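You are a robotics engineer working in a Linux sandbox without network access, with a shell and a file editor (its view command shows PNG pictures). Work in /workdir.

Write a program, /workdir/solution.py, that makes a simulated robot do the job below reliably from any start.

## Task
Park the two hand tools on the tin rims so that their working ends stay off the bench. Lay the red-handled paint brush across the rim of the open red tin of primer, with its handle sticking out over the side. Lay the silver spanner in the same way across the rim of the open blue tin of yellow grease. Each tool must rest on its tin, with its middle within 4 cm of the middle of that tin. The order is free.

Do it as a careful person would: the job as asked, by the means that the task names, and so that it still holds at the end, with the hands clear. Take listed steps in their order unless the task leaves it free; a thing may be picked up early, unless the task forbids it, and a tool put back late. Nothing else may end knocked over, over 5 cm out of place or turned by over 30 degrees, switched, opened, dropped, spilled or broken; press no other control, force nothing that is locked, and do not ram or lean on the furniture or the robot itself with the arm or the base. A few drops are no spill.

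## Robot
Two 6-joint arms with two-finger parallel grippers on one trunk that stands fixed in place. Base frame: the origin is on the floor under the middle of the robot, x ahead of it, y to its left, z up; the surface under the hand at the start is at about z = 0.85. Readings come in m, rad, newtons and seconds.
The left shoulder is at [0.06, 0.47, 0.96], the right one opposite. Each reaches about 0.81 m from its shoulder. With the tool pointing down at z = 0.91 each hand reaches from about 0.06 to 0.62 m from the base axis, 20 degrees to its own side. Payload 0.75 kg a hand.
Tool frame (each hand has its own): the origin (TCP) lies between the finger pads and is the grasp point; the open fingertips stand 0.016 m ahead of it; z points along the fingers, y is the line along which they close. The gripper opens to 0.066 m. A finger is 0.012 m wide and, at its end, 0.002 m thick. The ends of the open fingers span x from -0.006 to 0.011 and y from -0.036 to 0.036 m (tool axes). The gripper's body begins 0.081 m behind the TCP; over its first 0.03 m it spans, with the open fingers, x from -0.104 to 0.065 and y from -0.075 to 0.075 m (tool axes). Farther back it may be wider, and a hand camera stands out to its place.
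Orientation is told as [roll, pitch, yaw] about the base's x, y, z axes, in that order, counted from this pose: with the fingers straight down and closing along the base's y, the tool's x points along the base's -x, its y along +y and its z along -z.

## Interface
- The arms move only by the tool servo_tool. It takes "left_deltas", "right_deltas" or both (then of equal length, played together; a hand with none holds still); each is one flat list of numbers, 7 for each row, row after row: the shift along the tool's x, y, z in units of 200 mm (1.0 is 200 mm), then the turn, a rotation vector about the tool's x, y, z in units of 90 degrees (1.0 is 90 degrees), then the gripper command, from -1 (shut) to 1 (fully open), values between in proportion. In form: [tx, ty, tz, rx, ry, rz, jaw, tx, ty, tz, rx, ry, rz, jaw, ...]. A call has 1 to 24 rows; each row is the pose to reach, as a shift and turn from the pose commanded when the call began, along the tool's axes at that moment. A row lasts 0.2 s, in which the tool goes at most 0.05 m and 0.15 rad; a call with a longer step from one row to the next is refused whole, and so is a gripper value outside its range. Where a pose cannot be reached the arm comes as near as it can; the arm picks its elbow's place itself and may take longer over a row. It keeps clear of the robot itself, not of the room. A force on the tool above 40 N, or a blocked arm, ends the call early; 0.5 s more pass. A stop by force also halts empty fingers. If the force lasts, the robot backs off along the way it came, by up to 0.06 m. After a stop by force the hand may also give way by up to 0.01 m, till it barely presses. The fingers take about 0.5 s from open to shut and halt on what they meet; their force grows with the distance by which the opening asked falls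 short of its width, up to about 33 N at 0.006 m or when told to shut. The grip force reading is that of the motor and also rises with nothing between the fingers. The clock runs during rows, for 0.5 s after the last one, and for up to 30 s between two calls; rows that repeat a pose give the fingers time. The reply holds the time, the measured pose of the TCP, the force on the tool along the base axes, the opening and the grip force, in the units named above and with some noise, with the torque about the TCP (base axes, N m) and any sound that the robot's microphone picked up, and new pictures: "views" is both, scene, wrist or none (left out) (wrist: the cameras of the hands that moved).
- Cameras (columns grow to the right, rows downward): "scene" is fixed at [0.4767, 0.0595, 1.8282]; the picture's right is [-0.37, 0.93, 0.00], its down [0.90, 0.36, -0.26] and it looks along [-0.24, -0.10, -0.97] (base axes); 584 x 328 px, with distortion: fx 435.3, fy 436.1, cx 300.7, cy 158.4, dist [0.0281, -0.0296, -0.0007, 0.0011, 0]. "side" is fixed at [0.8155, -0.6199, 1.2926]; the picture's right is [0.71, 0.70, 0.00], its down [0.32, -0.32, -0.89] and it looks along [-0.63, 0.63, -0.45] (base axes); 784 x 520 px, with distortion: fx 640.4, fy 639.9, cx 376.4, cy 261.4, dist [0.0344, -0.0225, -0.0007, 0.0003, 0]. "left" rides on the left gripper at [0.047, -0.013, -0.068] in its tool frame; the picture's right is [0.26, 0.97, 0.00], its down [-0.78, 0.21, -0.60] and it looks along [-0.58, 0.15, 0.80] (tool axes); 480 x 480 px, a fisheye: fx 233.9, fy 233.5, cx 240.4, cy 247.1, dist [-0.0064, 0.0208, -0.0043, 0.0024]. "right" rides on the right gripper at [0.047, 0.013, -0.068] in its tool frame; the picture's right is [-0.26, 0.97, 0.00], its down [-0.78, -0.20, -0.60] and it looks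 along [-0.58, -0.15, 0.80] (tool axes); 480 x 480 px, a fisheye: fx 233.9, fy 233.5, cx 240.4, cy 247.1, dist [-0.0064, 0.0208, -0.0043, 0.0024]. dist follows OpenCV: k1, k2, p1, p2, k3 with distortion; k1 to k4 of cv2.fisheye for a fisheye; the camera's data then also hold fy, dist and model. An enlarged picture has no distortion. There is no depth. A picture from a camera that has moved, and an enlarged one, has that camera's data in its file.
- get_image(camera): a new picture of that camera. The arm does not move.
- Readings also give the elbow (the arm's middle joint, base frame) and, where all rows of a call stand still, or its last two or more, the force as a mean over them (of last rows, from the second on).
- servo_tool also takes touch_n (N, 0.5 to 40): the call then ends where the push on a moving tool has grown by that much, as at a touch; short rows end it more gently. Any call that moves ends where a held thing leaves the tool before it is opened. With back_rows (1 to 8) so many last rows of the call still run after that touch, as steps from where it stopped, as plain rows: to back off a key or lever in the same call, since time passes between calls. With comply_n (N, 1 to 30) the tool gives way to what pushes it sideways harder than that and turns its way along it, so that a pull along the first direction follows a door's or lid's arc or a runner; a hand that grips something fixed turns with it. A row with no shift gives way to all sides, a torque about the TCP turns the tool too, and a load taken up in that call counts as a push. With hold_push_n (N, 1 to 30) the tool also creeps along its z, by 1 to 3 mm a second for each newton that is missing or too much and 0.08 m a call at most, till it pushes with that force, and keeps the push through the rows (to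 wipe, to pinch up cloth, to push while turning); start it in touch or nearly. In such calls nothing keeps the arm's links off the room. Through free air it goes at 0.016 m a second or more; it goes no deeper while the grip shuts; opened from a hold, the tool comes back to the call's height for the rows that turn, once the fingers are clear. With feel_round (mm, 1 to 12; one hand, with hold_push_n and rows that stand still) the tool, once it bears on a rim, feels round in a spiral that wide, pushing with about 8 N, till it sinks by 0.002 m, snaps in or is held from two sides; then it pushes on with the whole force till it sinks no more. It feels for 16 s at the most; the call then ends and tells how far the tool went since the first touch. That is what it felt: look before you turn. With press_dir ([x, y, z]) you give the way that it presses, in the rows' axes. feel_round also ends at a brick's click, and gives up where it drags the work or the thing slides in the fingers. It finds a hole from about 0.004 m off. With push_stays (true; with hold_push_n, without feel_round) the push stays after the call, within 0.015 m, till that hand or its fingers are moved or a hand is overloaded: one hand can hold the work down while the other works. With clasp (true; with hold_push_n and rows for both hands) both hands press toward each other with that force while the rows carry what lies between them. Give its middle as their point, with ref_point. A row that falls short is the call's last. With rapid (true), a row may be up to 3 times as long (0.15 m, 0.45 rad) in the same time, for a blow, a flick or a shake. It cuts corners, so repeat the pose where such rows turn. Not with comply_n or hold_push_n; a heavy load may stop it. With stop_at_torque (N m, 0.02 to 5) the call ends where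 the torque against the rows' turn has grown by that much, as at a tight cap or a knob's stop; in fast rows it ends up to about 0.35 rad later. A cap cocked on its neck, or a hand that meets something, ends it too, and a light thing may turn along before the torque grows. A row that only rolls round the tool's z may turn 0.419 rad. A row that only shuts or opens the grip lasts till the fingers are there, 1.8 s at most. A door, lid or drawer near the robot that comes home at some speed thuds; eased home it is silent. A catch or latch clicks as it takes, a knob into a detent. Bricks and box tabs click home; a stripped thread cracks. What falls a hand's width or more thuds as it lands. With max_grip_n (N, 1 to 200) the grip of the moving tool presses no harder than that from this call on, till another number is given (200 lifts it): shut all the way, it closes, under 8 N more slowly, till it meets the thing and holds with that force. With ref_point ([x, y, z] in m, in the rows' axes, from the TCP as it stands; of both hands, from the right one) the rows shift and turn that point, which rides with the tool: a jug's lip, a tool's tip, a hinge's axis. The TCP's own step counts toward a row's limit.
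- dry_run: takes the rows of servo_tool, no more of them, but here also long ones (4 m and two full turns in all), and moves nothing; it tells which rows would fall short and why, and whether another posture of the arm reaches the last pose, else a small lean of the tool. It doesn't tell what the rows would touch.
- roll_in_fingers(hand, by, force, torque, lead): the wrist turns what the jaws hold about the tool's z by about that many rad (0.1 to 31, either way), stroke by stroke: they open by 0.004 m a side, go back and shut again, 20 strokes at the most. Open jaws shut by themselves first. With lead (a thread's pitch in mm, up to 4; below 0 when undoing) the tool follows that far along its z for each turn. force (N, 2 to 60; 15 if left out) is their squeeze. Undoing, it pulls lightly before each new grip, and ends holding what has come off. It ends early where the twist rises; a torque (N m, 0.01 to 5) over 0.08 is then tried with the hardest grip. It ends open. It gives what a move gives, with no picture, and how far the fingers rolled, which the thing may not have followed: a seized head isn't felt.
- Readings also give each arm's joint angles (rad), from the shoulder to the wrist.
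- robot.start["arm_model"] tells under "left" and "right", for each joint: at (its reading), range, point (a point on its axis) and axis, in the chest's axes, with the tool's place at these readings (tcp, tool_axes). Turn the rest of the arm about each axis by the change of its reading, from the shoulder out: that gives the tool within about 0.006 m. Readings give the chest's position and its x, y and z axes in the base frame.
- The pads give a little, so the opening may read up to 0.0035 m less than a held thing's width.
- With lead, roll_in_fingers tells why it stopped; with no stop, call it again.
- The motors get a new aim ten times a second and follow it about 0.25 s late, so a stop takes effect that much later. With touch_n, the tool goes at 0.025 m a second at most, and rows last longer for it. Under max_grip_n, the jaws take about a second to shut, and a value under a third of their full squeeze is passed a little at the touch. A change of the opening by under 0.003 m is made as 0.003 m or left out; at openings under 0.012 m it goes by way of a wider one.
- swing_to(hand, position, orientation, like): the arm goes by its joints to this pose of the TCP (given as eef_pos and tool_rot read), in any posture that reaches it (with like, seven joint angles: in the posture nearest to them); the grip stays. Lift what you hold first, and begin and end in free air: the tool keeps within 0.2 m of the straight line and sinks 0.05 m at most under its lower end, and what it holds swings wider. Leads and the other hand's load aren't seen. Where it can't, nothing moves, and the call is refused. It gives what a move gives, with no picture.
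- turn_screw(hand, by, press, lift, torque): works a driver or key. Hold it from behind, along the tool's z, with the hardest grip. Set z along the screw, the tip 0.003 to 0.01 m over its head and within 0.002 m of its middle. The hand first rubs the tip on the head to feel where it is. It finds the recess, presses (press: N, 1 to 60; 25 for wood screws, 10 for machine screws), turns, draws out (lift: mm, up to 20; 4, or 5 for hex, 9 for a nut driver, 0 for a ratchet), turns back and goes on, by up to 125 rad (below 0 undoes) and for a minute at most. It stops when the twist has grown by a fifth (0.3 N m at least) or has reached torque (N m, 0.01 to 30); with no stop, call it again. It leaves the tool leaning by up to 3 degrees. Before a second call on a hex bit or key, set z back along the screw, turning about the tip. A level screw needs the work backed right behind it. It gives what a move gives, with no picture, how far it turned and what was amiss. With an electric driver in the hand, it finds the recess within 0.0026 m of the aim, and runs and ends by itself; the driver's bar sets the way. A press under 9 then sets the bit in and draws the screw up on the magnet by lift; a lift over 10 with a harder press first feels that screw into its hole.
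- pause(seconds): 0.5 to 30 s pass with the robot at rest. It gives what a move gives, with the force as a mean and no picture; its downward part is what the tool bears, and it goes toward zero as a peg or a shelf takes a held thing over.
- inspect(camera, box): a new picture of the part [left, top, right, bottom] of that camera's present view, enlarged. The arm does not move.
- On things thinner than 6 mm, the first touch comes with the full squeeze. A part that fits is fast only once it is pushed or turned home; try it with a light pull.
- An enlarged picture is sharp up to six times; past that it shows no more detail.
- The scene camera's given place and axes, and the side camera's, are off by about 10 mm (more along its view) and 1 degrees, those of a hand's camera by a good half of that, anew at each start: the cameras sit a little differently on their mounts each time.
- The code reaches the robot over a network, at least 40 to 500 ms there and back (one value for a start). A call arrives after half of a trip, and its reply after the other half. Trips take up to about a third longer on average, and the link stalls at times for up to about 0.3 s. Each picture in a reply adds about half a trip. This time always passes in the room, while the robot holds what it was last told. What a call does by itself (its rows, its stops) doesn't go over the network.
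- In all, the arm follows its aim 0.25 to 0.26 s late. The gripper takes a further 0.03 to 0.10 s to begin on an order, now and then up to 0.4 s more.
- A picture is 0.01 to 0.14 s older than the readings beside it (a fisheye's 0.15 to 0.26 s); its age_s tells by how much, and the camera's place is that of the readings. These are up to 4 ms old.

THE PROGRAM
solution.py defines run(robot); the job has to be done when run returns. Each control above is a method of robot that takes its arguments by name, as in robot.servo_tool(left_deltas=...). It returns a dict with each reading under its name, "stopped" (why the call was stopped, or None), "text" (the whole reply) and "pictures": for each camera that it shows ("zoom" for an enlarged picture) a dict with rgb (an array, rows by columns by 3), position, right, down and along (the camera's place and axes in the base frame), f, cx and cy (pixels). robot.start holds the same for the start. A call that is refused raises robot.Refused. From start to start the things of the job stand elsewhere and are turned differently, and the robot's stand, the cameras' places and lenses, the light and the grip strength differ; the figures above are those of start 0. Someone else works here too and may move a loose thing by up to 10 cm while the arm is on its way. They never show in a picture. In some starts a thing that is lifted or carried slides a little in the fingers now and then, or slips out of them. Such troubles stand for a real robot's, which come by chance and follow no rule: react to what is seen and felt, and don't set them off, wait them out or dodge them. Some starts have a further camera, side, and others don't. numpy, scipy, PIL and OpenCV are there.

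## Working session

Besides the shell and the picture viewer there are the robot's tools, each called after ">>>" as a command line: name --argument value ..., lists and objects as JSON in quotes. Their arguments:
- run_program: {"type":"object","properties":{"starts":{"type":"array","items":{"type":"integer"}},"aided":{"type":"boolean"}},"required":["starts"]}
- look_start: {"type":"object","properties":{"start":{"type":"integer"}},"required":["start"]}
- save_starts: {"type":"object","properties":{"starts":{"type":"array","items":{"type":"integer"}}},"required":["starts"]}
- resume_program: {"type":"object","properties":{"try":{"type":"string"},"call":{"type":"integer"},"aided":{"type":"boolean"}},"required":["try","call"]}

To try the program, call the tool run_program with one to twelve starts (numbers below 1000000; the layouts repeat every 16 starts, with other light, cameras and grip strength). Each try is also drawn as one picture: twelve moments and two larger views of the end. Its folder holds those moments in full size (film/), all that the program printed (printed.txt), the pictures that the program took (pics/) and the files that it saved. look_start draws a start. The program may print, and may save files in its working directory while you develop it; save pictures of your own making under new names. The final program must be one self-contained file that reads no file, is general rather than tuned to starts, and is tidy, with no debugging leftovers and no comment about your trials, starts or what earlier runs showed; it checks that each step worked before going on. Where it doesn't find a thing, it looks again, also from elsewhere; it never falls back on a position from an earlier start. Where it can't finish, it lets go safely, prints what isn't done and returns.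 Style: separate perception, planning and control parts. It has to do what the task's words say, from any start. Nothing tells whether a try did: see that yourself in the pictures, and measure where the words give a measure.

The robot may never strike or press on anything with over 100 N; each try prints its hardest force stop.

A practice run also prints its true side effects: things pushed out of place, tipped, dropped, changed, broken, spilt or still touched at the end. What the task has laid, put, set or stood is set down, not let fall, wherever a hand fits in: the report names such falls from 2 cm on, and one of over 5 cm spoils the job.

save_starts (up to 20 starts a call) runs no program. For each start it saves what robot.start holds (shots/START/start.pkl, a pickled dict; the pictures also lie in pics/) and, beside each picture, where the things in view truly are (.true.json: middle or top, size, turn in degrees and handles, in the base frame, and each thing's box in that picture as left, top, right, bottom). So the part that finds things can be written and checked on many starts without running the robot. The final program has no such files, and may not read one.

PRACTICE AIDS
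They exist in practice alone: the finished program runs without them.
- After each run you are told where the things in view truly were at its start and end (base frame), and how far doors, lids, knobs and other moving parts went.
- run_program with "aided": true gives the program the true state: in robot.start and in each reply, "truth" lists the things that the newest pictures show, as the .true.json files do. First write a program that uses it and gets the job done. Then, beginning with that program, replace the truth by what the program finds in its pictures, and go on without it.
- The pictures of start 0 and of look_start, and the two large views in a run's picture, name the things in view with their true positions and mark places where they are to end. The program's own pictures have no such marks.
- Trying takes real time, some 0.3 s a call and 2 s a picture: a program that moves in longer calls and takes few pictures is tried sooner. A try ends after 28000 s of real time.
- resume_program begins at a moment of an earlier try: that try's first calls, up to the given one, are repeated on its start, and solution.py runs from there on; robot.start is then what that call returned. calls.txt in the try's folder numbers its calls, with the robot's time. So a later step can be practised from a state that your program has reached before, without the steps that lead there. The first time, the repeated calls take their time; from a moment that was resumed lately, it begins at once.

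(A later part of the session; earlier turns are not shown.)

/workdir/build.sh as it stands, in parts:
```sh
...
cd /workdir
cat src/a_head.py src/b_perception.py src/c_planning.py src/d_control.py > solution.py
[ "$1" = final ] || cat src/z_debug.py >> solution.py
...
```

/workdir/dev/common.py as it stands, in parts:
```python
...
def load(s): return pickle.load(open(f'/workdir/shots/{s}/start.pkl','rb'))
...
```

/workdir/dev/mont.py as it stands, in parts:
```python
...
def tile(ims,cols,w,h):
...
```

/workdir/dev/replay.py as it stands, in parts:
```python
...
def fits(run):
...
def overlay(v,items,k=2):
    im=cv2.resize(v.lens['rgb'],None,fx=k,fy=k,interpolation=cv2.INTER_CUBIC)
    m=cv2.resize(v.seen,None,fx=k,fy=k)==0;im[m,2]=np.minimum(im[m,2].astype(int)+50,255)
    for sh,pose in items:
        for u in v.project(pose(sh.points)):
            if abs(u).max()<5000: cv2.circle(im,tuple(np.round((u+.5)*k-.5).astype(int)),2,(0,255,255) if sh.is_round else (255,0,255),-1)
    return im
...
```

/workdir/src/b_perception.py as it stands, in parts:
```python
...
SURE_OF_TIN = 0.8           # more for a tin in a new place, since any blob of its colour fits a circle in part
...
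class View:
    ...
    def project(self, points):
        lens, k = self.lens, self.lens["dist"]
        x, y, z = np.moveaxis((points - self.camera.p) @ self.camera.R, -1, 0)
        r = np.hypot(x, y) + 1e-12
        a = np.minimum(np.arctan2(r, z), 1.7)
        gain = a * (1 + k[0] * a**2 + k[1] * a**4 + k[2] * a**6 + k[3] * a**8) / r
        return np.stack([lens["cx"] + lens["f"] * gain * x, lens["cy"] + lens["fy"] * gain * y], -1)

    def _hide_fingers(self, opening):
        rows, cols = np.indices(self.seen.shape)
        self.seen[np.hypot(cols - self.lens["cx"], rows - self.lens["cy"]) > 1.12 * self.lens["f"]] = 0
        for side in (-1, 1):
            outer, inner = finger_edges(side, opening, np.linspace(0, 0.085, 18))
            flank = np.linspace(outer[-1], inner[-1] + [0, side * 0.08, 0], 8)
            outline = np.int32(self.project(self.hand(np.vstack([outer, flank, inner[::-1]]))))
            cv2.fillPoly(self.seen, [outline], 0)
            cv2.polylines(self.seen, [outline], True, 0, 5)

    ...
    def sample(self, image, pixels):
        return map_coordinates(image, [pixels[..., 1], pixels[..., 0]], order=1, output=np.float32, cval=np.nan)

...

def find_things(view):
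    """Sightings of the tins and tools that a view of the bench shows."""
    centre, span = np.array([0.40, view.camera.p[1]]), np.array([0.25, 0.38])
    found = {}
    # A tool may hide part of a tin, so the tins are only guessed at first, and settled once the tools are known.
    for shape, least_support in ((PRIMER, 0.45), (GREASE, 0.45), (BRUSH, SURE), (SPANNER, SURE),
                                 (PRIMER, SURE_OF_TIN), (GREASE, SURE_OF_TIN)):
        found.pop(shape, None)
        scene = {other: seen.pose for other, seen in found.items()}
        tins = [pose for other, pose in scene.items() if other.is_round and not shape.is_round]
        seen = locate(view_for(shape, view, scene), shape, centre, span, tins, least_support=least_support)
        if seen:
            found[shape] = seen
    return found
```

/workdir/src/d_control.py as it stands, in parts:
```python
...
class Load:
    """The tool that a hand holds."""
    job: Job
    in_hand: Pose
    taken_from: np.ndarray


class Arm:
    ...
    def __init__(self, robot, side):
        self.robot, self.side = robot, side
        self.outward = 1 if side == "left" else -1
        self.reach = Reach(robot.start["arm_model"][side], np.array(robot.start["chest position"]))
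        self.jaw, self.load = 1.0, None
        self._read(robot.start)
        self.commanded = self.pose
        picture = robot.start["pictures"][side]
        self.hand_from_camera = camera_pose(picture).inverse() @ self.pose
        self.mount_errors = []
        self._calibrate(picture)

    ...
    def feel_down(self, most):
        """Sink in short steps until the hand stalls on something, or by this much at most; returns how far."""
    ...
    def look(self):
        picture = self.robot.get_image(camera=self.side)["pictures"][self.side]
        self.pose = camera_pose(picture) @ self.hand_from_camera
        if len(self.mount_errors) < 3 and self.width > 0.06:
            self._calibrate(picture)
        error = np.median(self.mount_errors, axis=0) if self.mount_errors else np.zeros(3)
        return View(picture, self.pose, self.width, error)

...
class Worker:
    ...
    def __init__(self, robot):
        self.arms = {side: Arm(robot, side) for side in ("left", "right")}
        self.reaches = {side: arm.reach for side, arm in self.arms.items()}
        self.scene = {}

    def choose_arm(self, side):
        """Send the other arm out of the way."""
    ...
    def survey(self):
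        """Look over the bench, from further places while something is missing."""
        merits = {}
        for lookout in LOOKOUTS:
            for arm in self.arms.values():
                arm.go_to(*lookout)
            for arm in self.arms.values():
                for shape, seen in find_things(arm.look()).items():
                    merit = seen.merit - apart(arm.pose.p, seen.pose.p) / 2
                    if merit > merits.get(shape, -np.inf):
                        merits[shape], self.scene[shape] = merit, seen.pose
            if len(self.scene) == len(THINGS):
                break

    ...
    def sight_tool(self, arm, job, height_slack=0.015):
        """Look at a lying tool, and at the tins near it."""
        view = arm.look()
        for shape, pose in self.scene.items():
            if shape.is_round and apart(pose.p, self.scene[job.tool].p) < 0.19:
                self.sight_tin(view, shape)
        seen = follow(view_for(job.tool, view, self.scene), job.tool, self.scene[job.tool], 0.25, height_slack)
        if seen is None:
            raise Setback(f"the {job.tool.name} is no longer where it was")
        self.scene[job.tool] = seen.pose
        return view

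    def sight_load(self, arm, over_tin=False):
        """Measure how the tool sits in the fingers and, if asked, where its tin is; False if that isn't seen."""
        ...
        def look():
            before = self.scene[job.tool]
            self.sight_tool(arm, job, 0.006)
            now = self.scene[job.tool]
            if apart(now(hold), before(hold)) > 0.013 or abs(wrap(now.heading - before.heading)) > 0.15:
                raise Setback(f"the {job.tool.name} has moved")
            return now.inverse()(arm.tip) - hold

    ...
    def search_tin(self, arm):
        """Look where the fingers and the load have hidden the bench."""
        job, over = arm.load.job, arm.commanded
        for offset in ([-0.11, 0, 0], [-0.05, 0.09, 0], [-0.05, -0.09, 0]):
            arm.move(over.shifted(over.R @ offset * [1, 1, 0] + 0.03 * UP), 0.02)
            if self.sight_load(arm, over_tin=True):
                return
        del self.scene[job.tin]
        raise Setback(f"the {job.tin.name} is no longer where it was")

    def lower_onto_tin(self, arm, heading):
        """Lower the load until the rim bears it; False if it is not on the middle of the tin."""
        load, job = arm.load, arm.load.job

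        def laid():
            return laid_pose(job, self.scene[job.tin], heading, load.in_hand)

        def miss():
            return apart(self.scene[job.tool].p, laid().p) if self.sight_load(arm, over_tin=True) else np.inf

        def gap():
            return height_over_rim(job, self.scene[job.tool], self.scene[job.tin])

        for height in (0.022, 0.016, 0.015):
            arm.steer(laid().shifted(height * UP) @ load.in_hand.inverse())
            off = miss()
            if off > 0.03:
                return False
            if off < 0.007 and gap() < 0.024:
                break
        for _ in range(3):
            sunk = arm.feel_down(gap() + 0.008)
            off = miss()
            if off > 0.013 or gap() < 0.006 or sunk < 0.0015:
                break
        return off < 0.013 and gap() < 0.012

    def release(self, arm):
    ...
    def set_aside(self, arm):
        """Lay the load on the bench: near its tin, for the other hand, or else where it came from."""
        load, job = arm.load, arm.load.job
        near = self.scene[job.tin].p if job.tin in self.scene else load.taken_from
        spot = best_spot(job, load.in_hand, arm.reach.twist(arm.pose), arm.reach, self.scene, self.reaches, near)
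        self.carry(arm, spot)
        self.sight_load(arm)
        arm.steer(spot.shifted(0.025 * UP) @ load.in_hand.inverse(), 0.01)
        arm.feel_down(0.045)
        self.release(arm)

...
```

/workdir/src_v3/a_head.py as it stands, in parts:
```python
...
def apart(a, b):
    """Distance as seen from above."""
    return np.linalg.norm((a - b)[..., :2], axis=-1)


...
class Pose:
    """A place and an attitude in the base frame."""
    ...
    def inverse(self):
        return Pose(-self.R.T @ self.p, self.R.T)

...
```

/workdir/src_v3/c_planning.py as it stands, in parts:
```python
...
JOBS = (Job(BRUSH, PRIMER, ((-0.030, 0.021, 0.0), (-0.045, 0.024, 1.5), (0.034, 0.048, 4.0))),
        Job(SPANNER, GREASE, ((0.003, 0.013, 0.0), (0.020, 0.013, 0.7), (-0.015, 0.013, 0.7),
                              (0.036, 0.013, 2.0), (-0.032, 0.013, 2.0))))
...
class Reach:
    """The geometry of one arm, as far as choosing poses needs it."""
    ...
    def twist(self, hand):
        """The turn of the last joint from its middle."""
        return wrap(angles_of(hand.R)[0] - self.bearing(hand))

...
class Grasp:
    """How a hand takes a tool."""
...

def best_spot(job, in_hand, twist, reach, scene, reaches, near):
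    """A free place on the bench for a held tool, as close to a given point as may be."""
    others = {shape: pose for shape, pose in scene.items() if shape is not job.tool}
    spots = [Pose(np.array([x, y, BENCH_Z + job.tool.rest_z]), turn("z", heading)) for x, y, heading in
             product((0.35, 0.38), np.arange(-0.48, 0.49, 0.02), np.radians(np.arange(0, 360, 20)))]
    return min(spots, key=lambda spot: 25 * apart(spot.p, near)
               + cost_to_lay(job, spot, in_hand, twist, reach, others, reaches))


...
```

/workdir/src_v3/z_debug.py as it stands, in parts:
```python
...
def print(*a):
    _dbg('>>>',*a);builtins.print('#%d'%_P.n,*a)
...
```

View /workdir/dev/v.png

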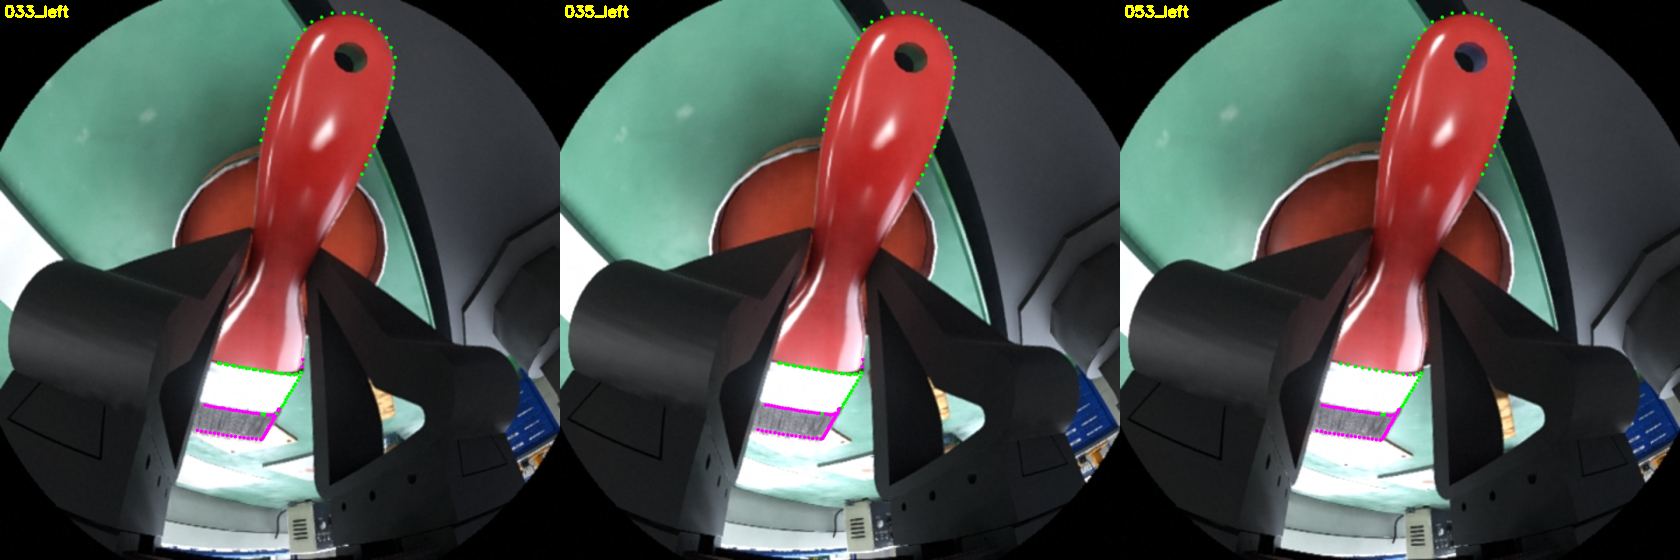

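```bash
cd /workdir && python3 dev/replay.py 3 015_start332:55,57,59 015_start337:73,78,100
```

```text
(no output)
```

View /workdir/dev/v.png

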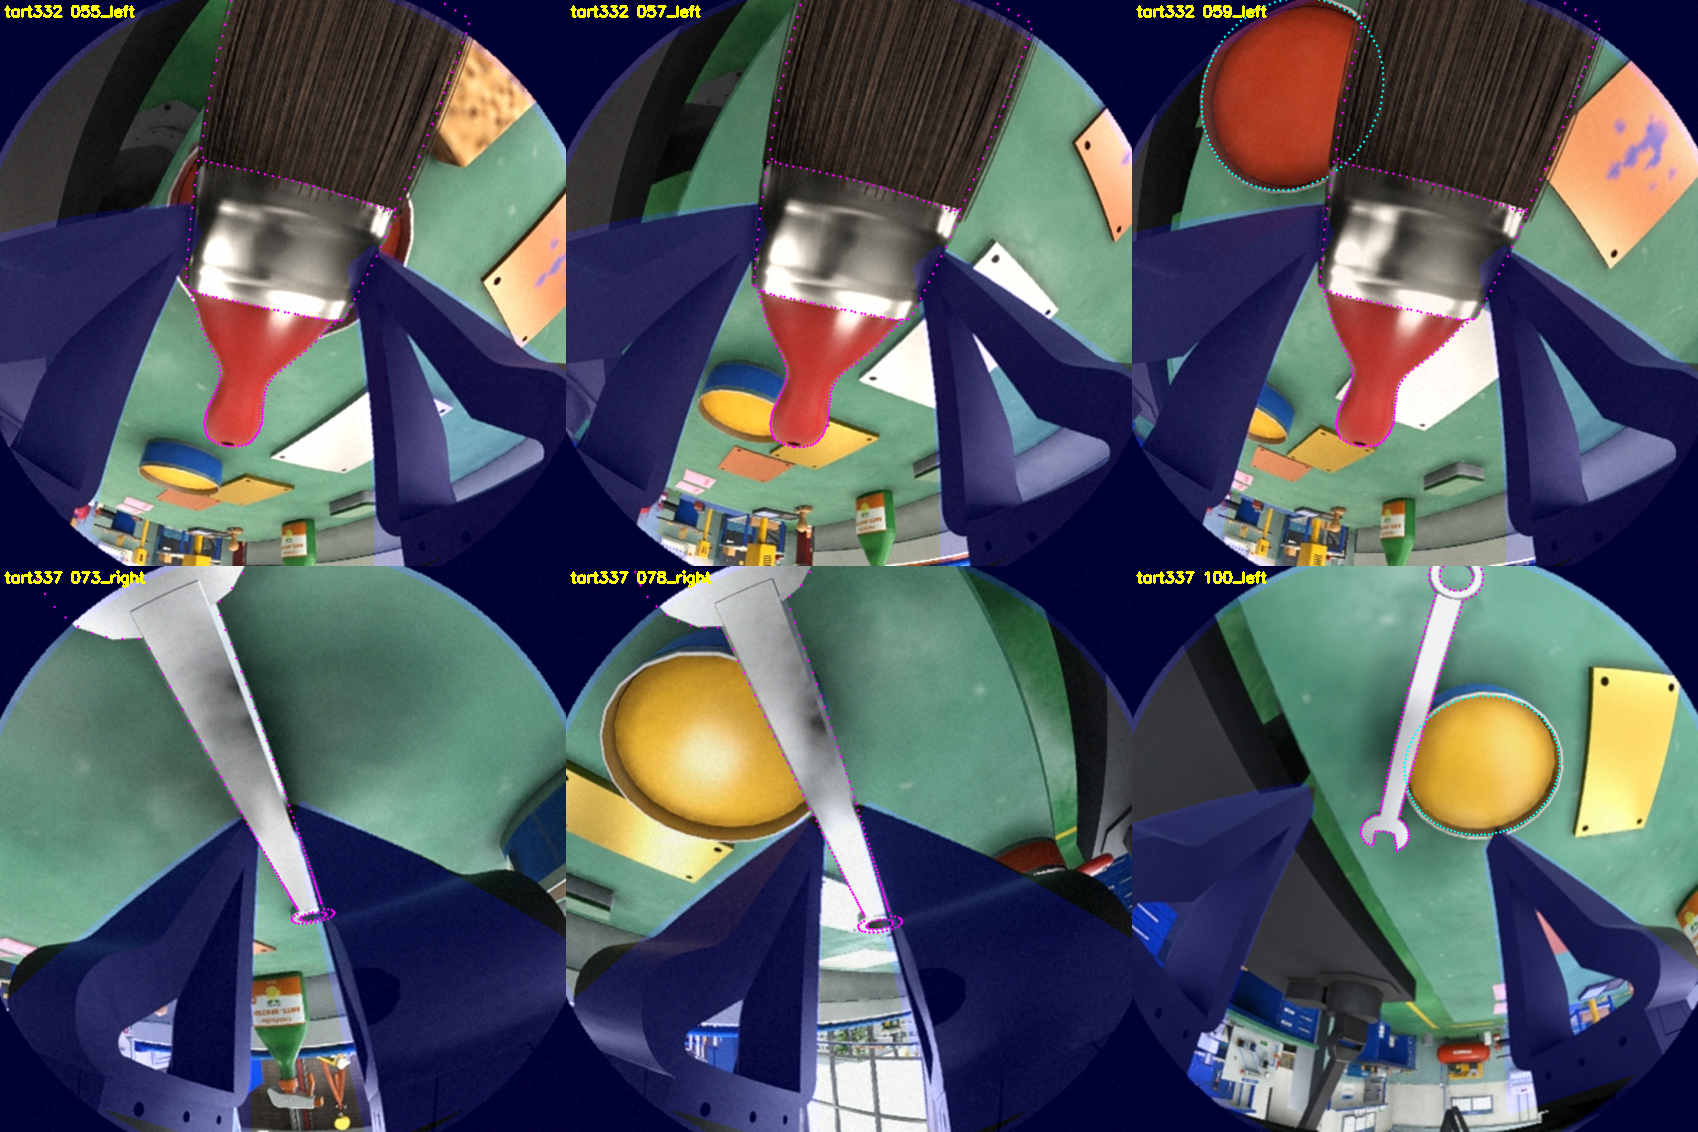

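```bash
cd /workdir && grep -n "ase tin" runs/015_start337/dbg.txt | cut -c1-150 | head -20; python3 dev/replay.py 3 015_start337:55,58,60,62,71
```

```text
8:   003_left loc ase tin: p [378  31 890] h-1 sl-2.2 s1.00 v1.00 
12:   003_left loc ase tin: p [378  31 890] h-1 sl-2.2 s1.00 v1.00 
15:   004_right loc ase tin: p [381  42 884] h1 sl-1.7 s1.00 v1.00 
19:   004_right loc ase tin: p [381  42 884] h1 sl-1.7 s1.00 v1.00 
101:   055_right fol ase tin: p [391  34 887] h-4 sl-2.4 s0.99 v0.85 tip@[ -54.8 -159.5   66.5] 
107:   058_right fol ase tin: p [393  34 887] h-4 sl-2.5 s0.99 v0.65 tip@[ -48.6 -161.2   36.9] 
110:   060_right fol ase tin: p [457  46 876] h1 sl-8.6 s0.74 v0.28 tip@[-120.3 -168.6   -7.9] 
128:>>> Setback: the grease tin is out of the right arm's reach.
154:   093_left loc ase tin: p [380  30 889] h-5 sl-3.6 s0.88 v1.00 
158:   093_left loc ase tin: p [379  30 889] h-4 sl-1.8 s0.98 v0.76 
160:   094_right loc ase tin: p [383  46 879] h-4 sl-1.0 s0.96 v1.00 
164:   094_right loc ase tin: p [381  43 883] h-0 sl-1.5 s0.98 v0.81 
168:   097_left fol ase tin: p [382  34 888] h-6 sl-2.0 s0.99 v0.81 tip@[ -4.8  -8.5 156. ] 
175:   100_left fol ase tin: p [383  38 891] h-7 sl-1.9 s0.99 v0.77 tip@[-43.9  28.1  83.3] 
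181:   103_left fol ase tin: p [384  39 891] h-7 sl-2.0 s0.99 v0.65 tip@[-47.5  28.4  59.1] 
184:   105_left fol ase tin: p [386  39 891] h-8 sl-2.0 s0.99 v0.62 tip@[-48.1  32.1  40.7] 
187:   107_left fol ase tin: p [387  40 891] h-8 sl-2.0 s0.98 v0.59 tip@[-47.   31.7  32.5] 
203:   121_left fol ase tin: p [389  42 891] h-9 sl-2.2 s0.90 v0.55 tip@[-48.7  31.5  -6.2] 
213:   128_left fol ase tin: p [382  43 892] h-12 sl-2.7 s1.00 v0.58 tip@[ 5.3 -0.8 24.6] 
217:   130_left fol ase tin: p [382  44 891] h-14 sl-2.8 s1.00 v0.57 tip@[ 0.3 -3.3 17.3] 
```

View /workdir/dev/v.png

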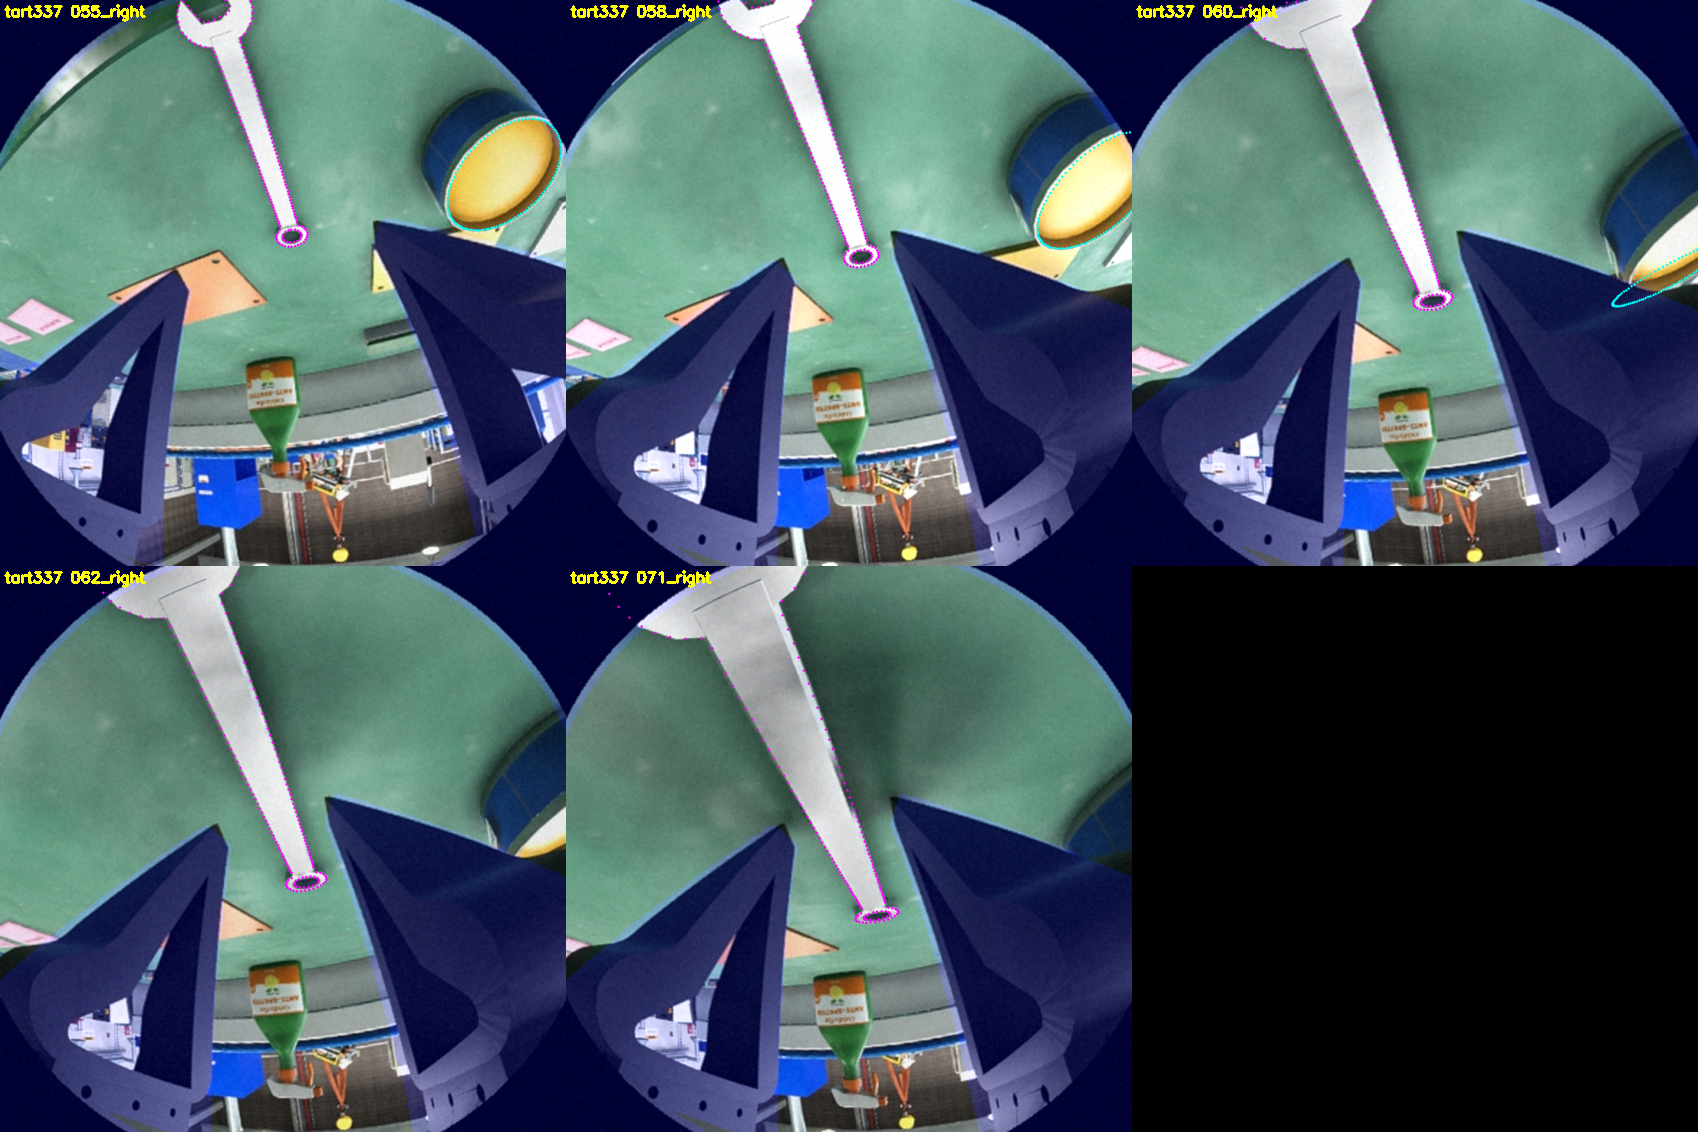

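```bash
cd /workdir && cat > dev/t_jump.py <<'EOF'
import glob,pickle,numpy as np
rows=[]
for d in sorted(glob.glob('/workdir/runs/0*')):
    if int(d.split('/')[-1][:3])<9: continue
    try: log,F=pickle.load(open(d+'/log.pkl','rb'))
    except Exception: continue
    last={}
    for tag,name,s,camp,hand,t in F:
        if 'tin' not in name or s is None or hand is None: continue
        low=camp[2]<1.12
        if low and name in last:
            p0,low0=last[name]
            el=np.degrees(np.arctan2(camp[2]-p0[2],np.hypot(*(camp-p0)[:2])))
            rows.append((d[-12:],tag,el,1000*np.hypot(*(s[0]-p0)[:2]),1000*(s[0][2]-p0[2]),s[2],s[3],low0))
        if low or s[2]>.8: last[name]=(s[0],low)
A=np.array([r[2:] for r in rows],float)
for lo,hi in((0,20),(20,25),(25,30),(30,35),(35,40),(40,50),(50,70),(70,90)):
    m=(A[:,0]>=lo)&(A[:,0]<hi)&(A[:,5]>0)
    if m.any(): print(lo,hi,m.sum(),'jump p50 %.0f p90 %.0f max %.0f'%tuple(np.percentile(A[m,1],[50,90,100])),'|dz| p90 %.0f max %.0f'%tuple(np.percentile(abs(A[m,2]),[90,100])),'support p10 %.2f'%np.percentile(A[m,3],10))
for r in rows:
    if r[3]>22 and (r[7] or r[5]<.9): print(r[0],r[1],'el%.0f jump%.0f dz%.0f s%.2f v%.2f'%r[2:7])
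EOF
python3 dev/t_jump.py
```

```text
0 20 32 jump p50 11 p90 65 max 596 |dz| p90 11 max 21 support p10 0.66
20 25 42 jump p50 2 p90 4 max 597 |dz| p90 1 max 16 support p10 0.74
25 30 70 jump p50 2 p90 5 max 56 |dz| p90 2 max 17 support p10 0.81
30 35 55 jump p50 2 p90 4 max 21 |dz| p90 3 max 20 support p10 0.82
35 40 73 jump p50 2 p90 4 max 17 |dz| p90 3 max 17 support p10 0.85
40 50 102 jump p50 2 p90 3 max 14 |dz| p90 2 max 11 support p10 0.96
50 70 260 jump p50 1 p90 10 max 75 |dz| p90 6 max 38 support p10 0.96
70 90 220 jump p50 2 p90 14 max 24 |dz| p90 4 max 24 support p10 0.89
009_start101 012_left el27 jump48 dz-16 s0.63 v0.42
009_start101 033_left el58 jump48 dz9 s1.00 v0.30
009_start101 089_right el69 jump27 dz38 s0.77 v0.47
009_start105 038_left el34 jump37 dz-2 s0.87 v0.61
s/010_start0 155_right el20 jump597 dz-16 s0.57 v1.00
s/010_start0 181_right el18 jump45 dz-11 s0.75 v0.59
s/010_start0 188_right el68 jump44 dz13 s1.00 v0.35
s/010_start0 243_right el20 jump596 dz-17 s0.57 v1.00
/010_start13 080_left el84 jump24 dz20 s0.71 v0.37
s/012_start1 103_right el10 jump50 dz-0 s0.74 v0.38
s/012_start1 136_right el14 jump77 dz-9 s0.75 v0.47
s/012_start1 198_left el18 jump65 dz-8 s0.63 v0.55
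s/012_start1 200_left el15 jump23 dz-2 s0.67 v0.45
/012_start15 047_left el16 jump83 dz-15 s0.79 v0.69
/012_start15 066_left el63 jump75 dz6 s0.98 v0.56
014_start324 032_left el59 jump29 dz8 s0.96 v0.22
014_start324 104_left el74 jump23 dz-8 s1.00 v0.84
014_start325 136_right el10 jump34 dz-3 s0.85 v0.50
014_start325 143_right el66 jump33 dz-2 s0.92 v0.65
014_start326 025_left el11 jump24 dz4 s0.65 v0.24
014_start326 032_left el67 jump23 dz-5 s0.95 v0.38
015_start328 031_left el76 jump22 dz11 s1.00 v0.37
015_start329 012_left el26 jump56 dz4 s0.91 v0.40
015_start329 031_left el56 jump25 dz-1 s1.00 v0.45
015_start337 060_right el17 jump65 dz-11 s0.74 v0.28
```

```bash
cd /workdir && python3 - <<'EOF'
def sub(p,pairs):
    s=open(p).read()
    for a,b in pairs:
        assert s.count(a)==1,(p,a,s.count(a))
        s=s.replace(a,b)
    open(p,'w').write(s)
sub('src/b_perception.py',[("""    def _hide_fingers(self, opening):
""","""    def overlooks(self, point):
        \"\"\"False where the camera sees a place at too flat an angle to tell how far off it is.\"\"\"
        return apart(self.camera.p, point) < 1.7 * (self.camera.p[2] - point[2])

    def _hide_fingers(self, opening):
"""),
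("""def find_things(view):
""","""def clutter_at(points, views):
    \"\"\"The share of these points that none of the views shows to be bare bench.\"\"\"
    samples = [view.sample(view.maps["clutter"], view.project(points)) for view in views]
    return np.nan_to_num(np.fmin.reduce(samples), nan=0.5).mean()


def find_things(view):
""")])
sub('src/c_planning.py',[("""def best_spot(job, in_hand, twist, reach, scene, reaches, near):""","""def best_spot(job, in_hand, twist, reach, scene, reaches, views, near):"""),
("""    return min(spots, key=lambda spot: 25 * apart(spot.p, near)
""","""    footprint = job.tool.points[::3] * [1, 2, 0]
    return min(spots, key=lambda spot: 25 * apart(spot.p, near) + 60 * clutter_at(spot(footprint), views)
""")])
sub('src/d_control.py',[("""    taken_from: np.ndarray
""","""    taken_from: np.ndarray
    hides_tin: bool = False
"""),
("""        self.scene = {}
""","""        self.scene = {}
        self.overviews = []
"""),
("""        merits = {}
""","""        merits, self.overviews = {}, []
"""),
("""                for shape, seen in find_things(arm.look()).items():
""","""                self.overviews.append(arm.look())
                for shape, seen in find_things(self.overviews[-1]).items():
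"""),
("""        if seen:
            self.scene[tin] = seen.pose
        return seen is not None
""","""        if seen is None or seen.support < SURE_OF_TIN and apart(seen.pose.p, self.scene[tin].p) > 0.035:
            return False
        self.scene[tin] = seen.pose
        return True
"""),
("""            if shape.is_round and apart(pose.p, self.scene[job.tool].p) < 0.19:
""","""            if shape.is_round and view.overlooks(pose.p):
"""),
("""        return found

""","""        return found or load.hides_tin

"""),
("""        job, over = arm.load.job, arm.commanded
""","""        job, over = arm.load.job, arm.commanded
        believed = self.scene[job.tin].p
"""),
("""            if self.sight_load(arm, over_tin=True):
                return
""","""            if self.sight_load(arm, over_tin=True):
                arm.load.hides_tin = apart(self.scene[job.tin].p, believed) < 0.04
                return
"""),
("""            sunk = arm.feel_down(gap() + 0.008)
""","""            sunk = arm.feel_down(gap() + 0.015)
"""),
("""        return off < 0.013 and gap() < 0.012
""","""        return off < 0.013 and abs(gap()) < 0.012
"""),
("""        spot = best_spot(job, load.in_hand, arm.reach.twist(arm.pose), arm.reach, self.scene, self.reaches, near)
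""","""        spot = best_spot(job, load.in_hand, arm.reach.twist(arm.pose), arm.reach, self.scene, self.reaches,
                         self.overviews, near)
"""),
])
EOF
./build.sh; cat src/z_scen.py scen.sh; cat > dev/t_spot.py <<'EOF'
import sys,time; sys.path.insert(0,'/workdir/dev')
from replay import *
run='/workdir/runs/'+sys.argv[1];calls=sys.argv[2].split(',');views={};scene={}
for tag,sh,s,v,t in fits(run):
    if str(int(tag[:3])) in calls:
        views[tag]=v
        if s and s[2]>.9: scene[sh]=Pose(s[0],s[1])
log,F=pickle.load(open(run+'/log.pkl','rb'));st=log[0][3]
reaches={s:Reach(st['arm_model'][s],np.array(st['chest position'])) for s in('left','right')}
items=[]
for job,side in ((JOBS[0],'left'),(JOBS[1],'right')):
  for flip in (0,np.pi):
    g=Grasp(side,job.holds[0][0],.02,.04,flip,0,0);tool=scene[job.tool];hand=g.hand(job.tool,tool);t0=time.time()
    sp=best_spot(job,hand.inverse()@tool,reaches[side].twist(hand),reaches[side],scene,reaches,list(views.values()),scene[job.tin].p)
    print(job.tool.name,sp.p*1000,np.degrees(sp.heading),clutter_at(sp(job.tool.points[::3]*[1,2,0]),views.values()),time.time()-t0);items.append((job.tool,sp))
ims=[]
for tag,v in views.items():
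    ims.append((tag,overlay(v,items)));ims.append((tag,np.uint8(np.nan_to_num(v.maps['clutter'],nan=.5)[...,None].repeat(3,2)*255)))
cv2.imwrite('/workdir/dev/v.png',tile(ims,4,425,425)[...,::-1])
EOF
python3 dev/t_spot.py 015_start332 18,19
```

```text
# ---- dev scenarios
_run1=_run
def _misplace(w,job,along,across):
    arm,grasp=w.line_up(job);w.reach_down(arm,job,grasp);w.take(arm,job,grasp)
    heading=w.bring_over_tin(arm);load=arm.load
    tin=w.scene[job.tin];R=tin.R@turn('z',heading-tin.heading)
    goal=Pose(tin.p+R@np.array([along,across,job.tool.rest_z]),R)
    arm.steer(goal.shifted(.025*UP)@load.in_hand.inverse());arm.steer(goal.shifted(.012*UP)@load.in_hand.inverse())
    arm.feel_down(.02);w.release(arm)
def _run(robot):
    w=Worker(robot)
    if SCEN[0]=='place':
        w.survey()
        for job,(a,c) in zip(JOBS,SCEN[1:]):
            for _ in range(4):
                try: _misplace(w,job,a,c);break
                except Setback as e: print('prelude',e);w.recover();w.survey()
        w.scene={};print('PRELUDE DONE')
    if SCEN[0]=='relay':
        w.reaches['right'].full-=SCEN[1]
    if SCEN[0]=='tin':
        take=w.take;offs=dict(zip(JOBS,SCEN[1:]))
        def take2(arm,job,grasp):
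            take(arm,job,grasp)
            if job in offs:
                o=np.array([*offs.pop(job),0.]);w.scene[job.tin]=w.scene[job.tin].shifted(o);print('FAKED TIN',o)
        w.take=take2
    done={}
    for job in JOBS*2: done[job]=w.see_to(job)
    w.withdraw();print(list(done.values()))
#!/bin/sh
cd /workdir; ./build.sh; echo "SCEN=$1" >> solution.py; cat src/z_scen.py >> solution.py
paint brush [380.  160.  858.5] 59.99999999999999 0.0012571804 0.3459460735321045
paint brush [350.  140.  858.5] -160.00000000000003 0.003951839 0.3323957920074463
spanner [ 350. -220.  854.] 19.999999999999996 0.0082570175 0.3309793472290039
spanner [ 380. -220.  854.] -140.0 9.3512026e-05 0.33321690559387207
```

View /workdir/dev/v.png

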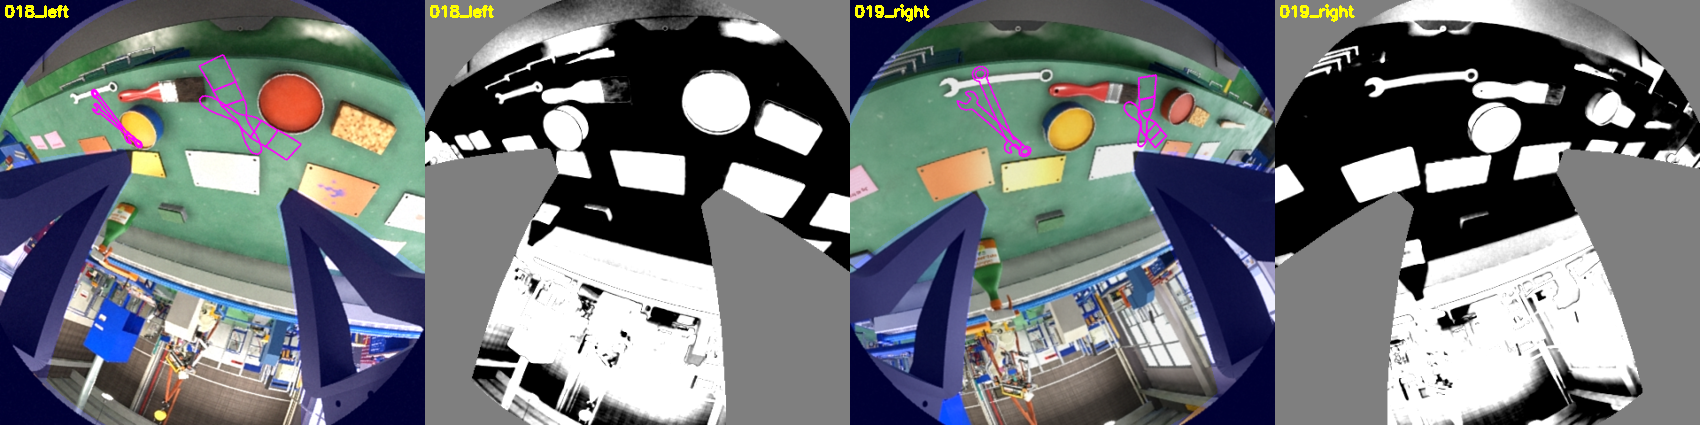

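>>> run_program --starts '[332,337,329]' --aided true

```text
start 332: the program ran to its end; ended at 863 s after 519 calls; force stops 0; side effects: none; picture: runs/016_start332/film.png
truly, at the start (base frame, m): paint brush middle [0.272, 0.078, 0.858], turned 91.0 degrees; open primer tin middle [0.322, 0.266, 0.87], turned -81.0 degrees; seventeen millimetre spanner middle [0.281, -0.213, 0.854], turned -89.0 degrees; open grease tin middle [0.392, -0.068, 0.87], turned 14.0 degrees; bare stop plate middle [0.525, 0.123, 0.854], turned -88.0 degrees; sanding block middle [0.345, 0.403, 0.865], turned -98.0 degrees; oversprayed earth plate middle [0.525, 0.403, 0.852], turned -94.0 degrees; bronze slide plate middle [0.525, -0.137, 0.854], turned -92.0 degrees; spatter shield middle [0.485, -0.32, 0.851], turned -87.0 degrees
truly, at the end (base frame, m): paint brush middle [0.318, 0.272, 0.898], turned 121.0 degrees; open primer tin middle [0.322, 0.266, 0.87], turned -81.0 degrees; seventeen millimetre spanner middle [0.393, -0.068, 0.892], turned -92.0 degrees; open grease tin middle [0.392, -0.068, 0.87], turned 14.0 degrees; sanding block middle [0.345, 0.403, 0.865], turned -98.0 degrees; job card middle [0.425, -0.58, 0.851], turned -86.0 degrees; spatter shield middle [0.485, -0.32, 0.851], turned -87.0 degrees; oversprayed earth plate middle [0.525, 0.403, 0.852], turned -94.0 degrees; wire brush middle [0.345, 0.72, 0.87], turned -86.0 degrees; rusty foot plate middle [0.525, 0.663, 0.854], turned -87.0 degrees; job card middle [0.425, -0.75, 0.851], turned -93.0 degrees
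truly, parts that move: anti-spatter spray trigger turns from 0 (shut) to 20 (open) degrees: -0 at the start, -0 to -0 on the way, -0 at the end
#28 Setback: the paint brush slipped out of the fingers.
#58 Setback: the fingers did not get hold of the paint brush.
#89 Setback: the fingers did not get hold of the paint brush.
#120 Setback: the fingers did not get hold of the paint brush.
#151 Setback: the fingers did not get hold of the paint brush.
#182 Setback: the fingers did not get hold of the paint brush.
#213 Setback: the fingers did not get hold of the paint brush.
#243 Setback: the fingers did not get hold of the paint brush.
#324 Setback: the fingers did not get hold of the paint brush.
#355 Setback: the fingers did not get hold of the paint brush.
#385 Setback: the fingers did not get hold of the paint brush.
#418 Setback: the paint brush slipped out of the fingers.
#450 Setback: the paint brush slipped out of the fingers.
#519 The paint brush rests across the primer tin.
#519 The spanner rests across the grease tin.

start 337: the program ran to its end; ended at 262 s after 208 calls; force stops 0; side effects: none; picture: runs/016_start337/film.png
truly, at the start (base frame, m): paint brush middle [0.353, 0.24, 0.858], turned 0.0 degrees; open primer tin middle [0.306, 0.358, 0.87], turned 120.0 degrees; seventeen millimetre spanner middle [0.342, -0.121, 0.854], turned 176.0 degrees; open grease tin middle [0.387, 0.041, 0.87], turned 26.0 degrees; bare stop plate middle [0.525, 0.28, 0.854], turned -88.0 degrees; bronze slide plate middle [0.525, 0.02, 0.854], turned -92.0 degrees; sanding block middle [0.345, 0.56, 0.865], turned -98.0 degrees; oversprayed earth plate middle [0.525, 0.56, 0.852], turned -94.0 degrees; spatter shield middle [0.485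, -0.27, 0.851], turned -87.0 degrees
truly, at the end (base frame, m): paint brush middle [0.314, 0.362, 0.898], turned 27.0 degrees; open primer tin middle [0.306, 0.358, 0.87], turned 120.0 degrees; seventeen millimetre spanner middle [0.388, 0.044, 0.892], turned -138.0 degrees; open grease tin middle [0.387, 0.041, 0.87], turned 26.0 degrees; sanding block middle [0.345, 0.56, 0.865], turned -98.0 degrees; job card middle [0.425, -0.53, 0.851], turned -86.0 degrees; spatter shield middle [0.485, -0.27, 0.851], turned -87.0 degrees; oversprayed earth plate middle [0.525, 0.56, 0.852], turned -94.0 degrees; bare stop plate middle [0.525, 0.28, 0.854], turned -88.0 degrees; job card middle [0.425, -0.7, 0.851], turned -93.0 degrees; wire brush middle [0.345, 0.77, 0.87], turned -86.0 degrees
truly, parts that move: screws drawer slides from 0 (shut) to 464 (open) mm: 0 at the start, 0 to 0 on the way, 0 at the end
#27 Setback: the paint brush slipped out of the fingers.
#108 Setback: the spanner slipped out of the fingers.
#139 Setback: the spanner slipped out of the fingers.
#208 The paint brush rests across the primer tin.
#208 The spanner rests across the grease tin.

start 329: the program ran to its end; ended at 146 s after 110 calls; force stops 0; side effects: none; picture: runs/016_start329/film.png
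truly, at the start (base frame, m): paint brush middle [0.353, 0.189, 0.858], turned 0.0 degrees; open primer tin middle [0.374, 0.306, 0.87], turned -9.0 degrees; seventeen millimetre spanner middle [0.347, -0.324, 0.854], turned 64.0 degrees; open grease tin middle [0.349, 0.024, 0.87], turned 168.0 degrees; bronze slide plate middle [0.525, -0.031, 0.854], turned -92.0 degrees; spatter shield middle [0.485, -0.32, 0.851], turned -87.0 degrees; bare stop plate middle [0.525, 0.229, 0.854], turned -88.0 degrees; sanding block middle [0.345, 0.509, 0.865], turned -98.0 degrees; grease pad middle [0.74, -0.08, 0.866]
truly, at the end (base frame, m): paint brush middle [0.384, 0.312, 0.898], turned 13.0 degrees; open primer tin middle [0.374, 0.306, 0.87], turned -9.0 degrees; seventeen millimetre spanner middle [0.346, 0.02, 0.892], turned 60.0 degrees; open grease tin middle [0.349, 0.024, 0.87], turned 168.0 degrees; sanding block middle [0.345, 0.509, 0.865], turned -98.0 degrees; job card middle [0.425, -0.58, 0.851], turned -86.0 degrees; spatter shield middle [0.485, -0.32, 0.851], turned -87.0 degrees; oversprayed earth plate middle [0.525, 0.509, 0.852], turned -94.0 degrees; wire brush middle [0.345, 0.72, 0.87], turned -86.0 degrees; bare stop plate middle [0.525, 0.229, 0.854], turned -88.0 degrees; job card middle [0.425, -0.75, 0.851], turned -93.0 degrees
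truly, parts that move: screws drawer slides from 0 (shut) to 464 (open) mm: 0 at the start, 0 to 0 on the way, 0 at the end; anti-spatter spray trigger turns from 0 (shut) to 20 (open) degrees: -0 at the start, -0 to -0 on the way, -0 at the end
#110 The paint brush rests across the primer tin.
#110 The spanner rests across the grease tin.
```

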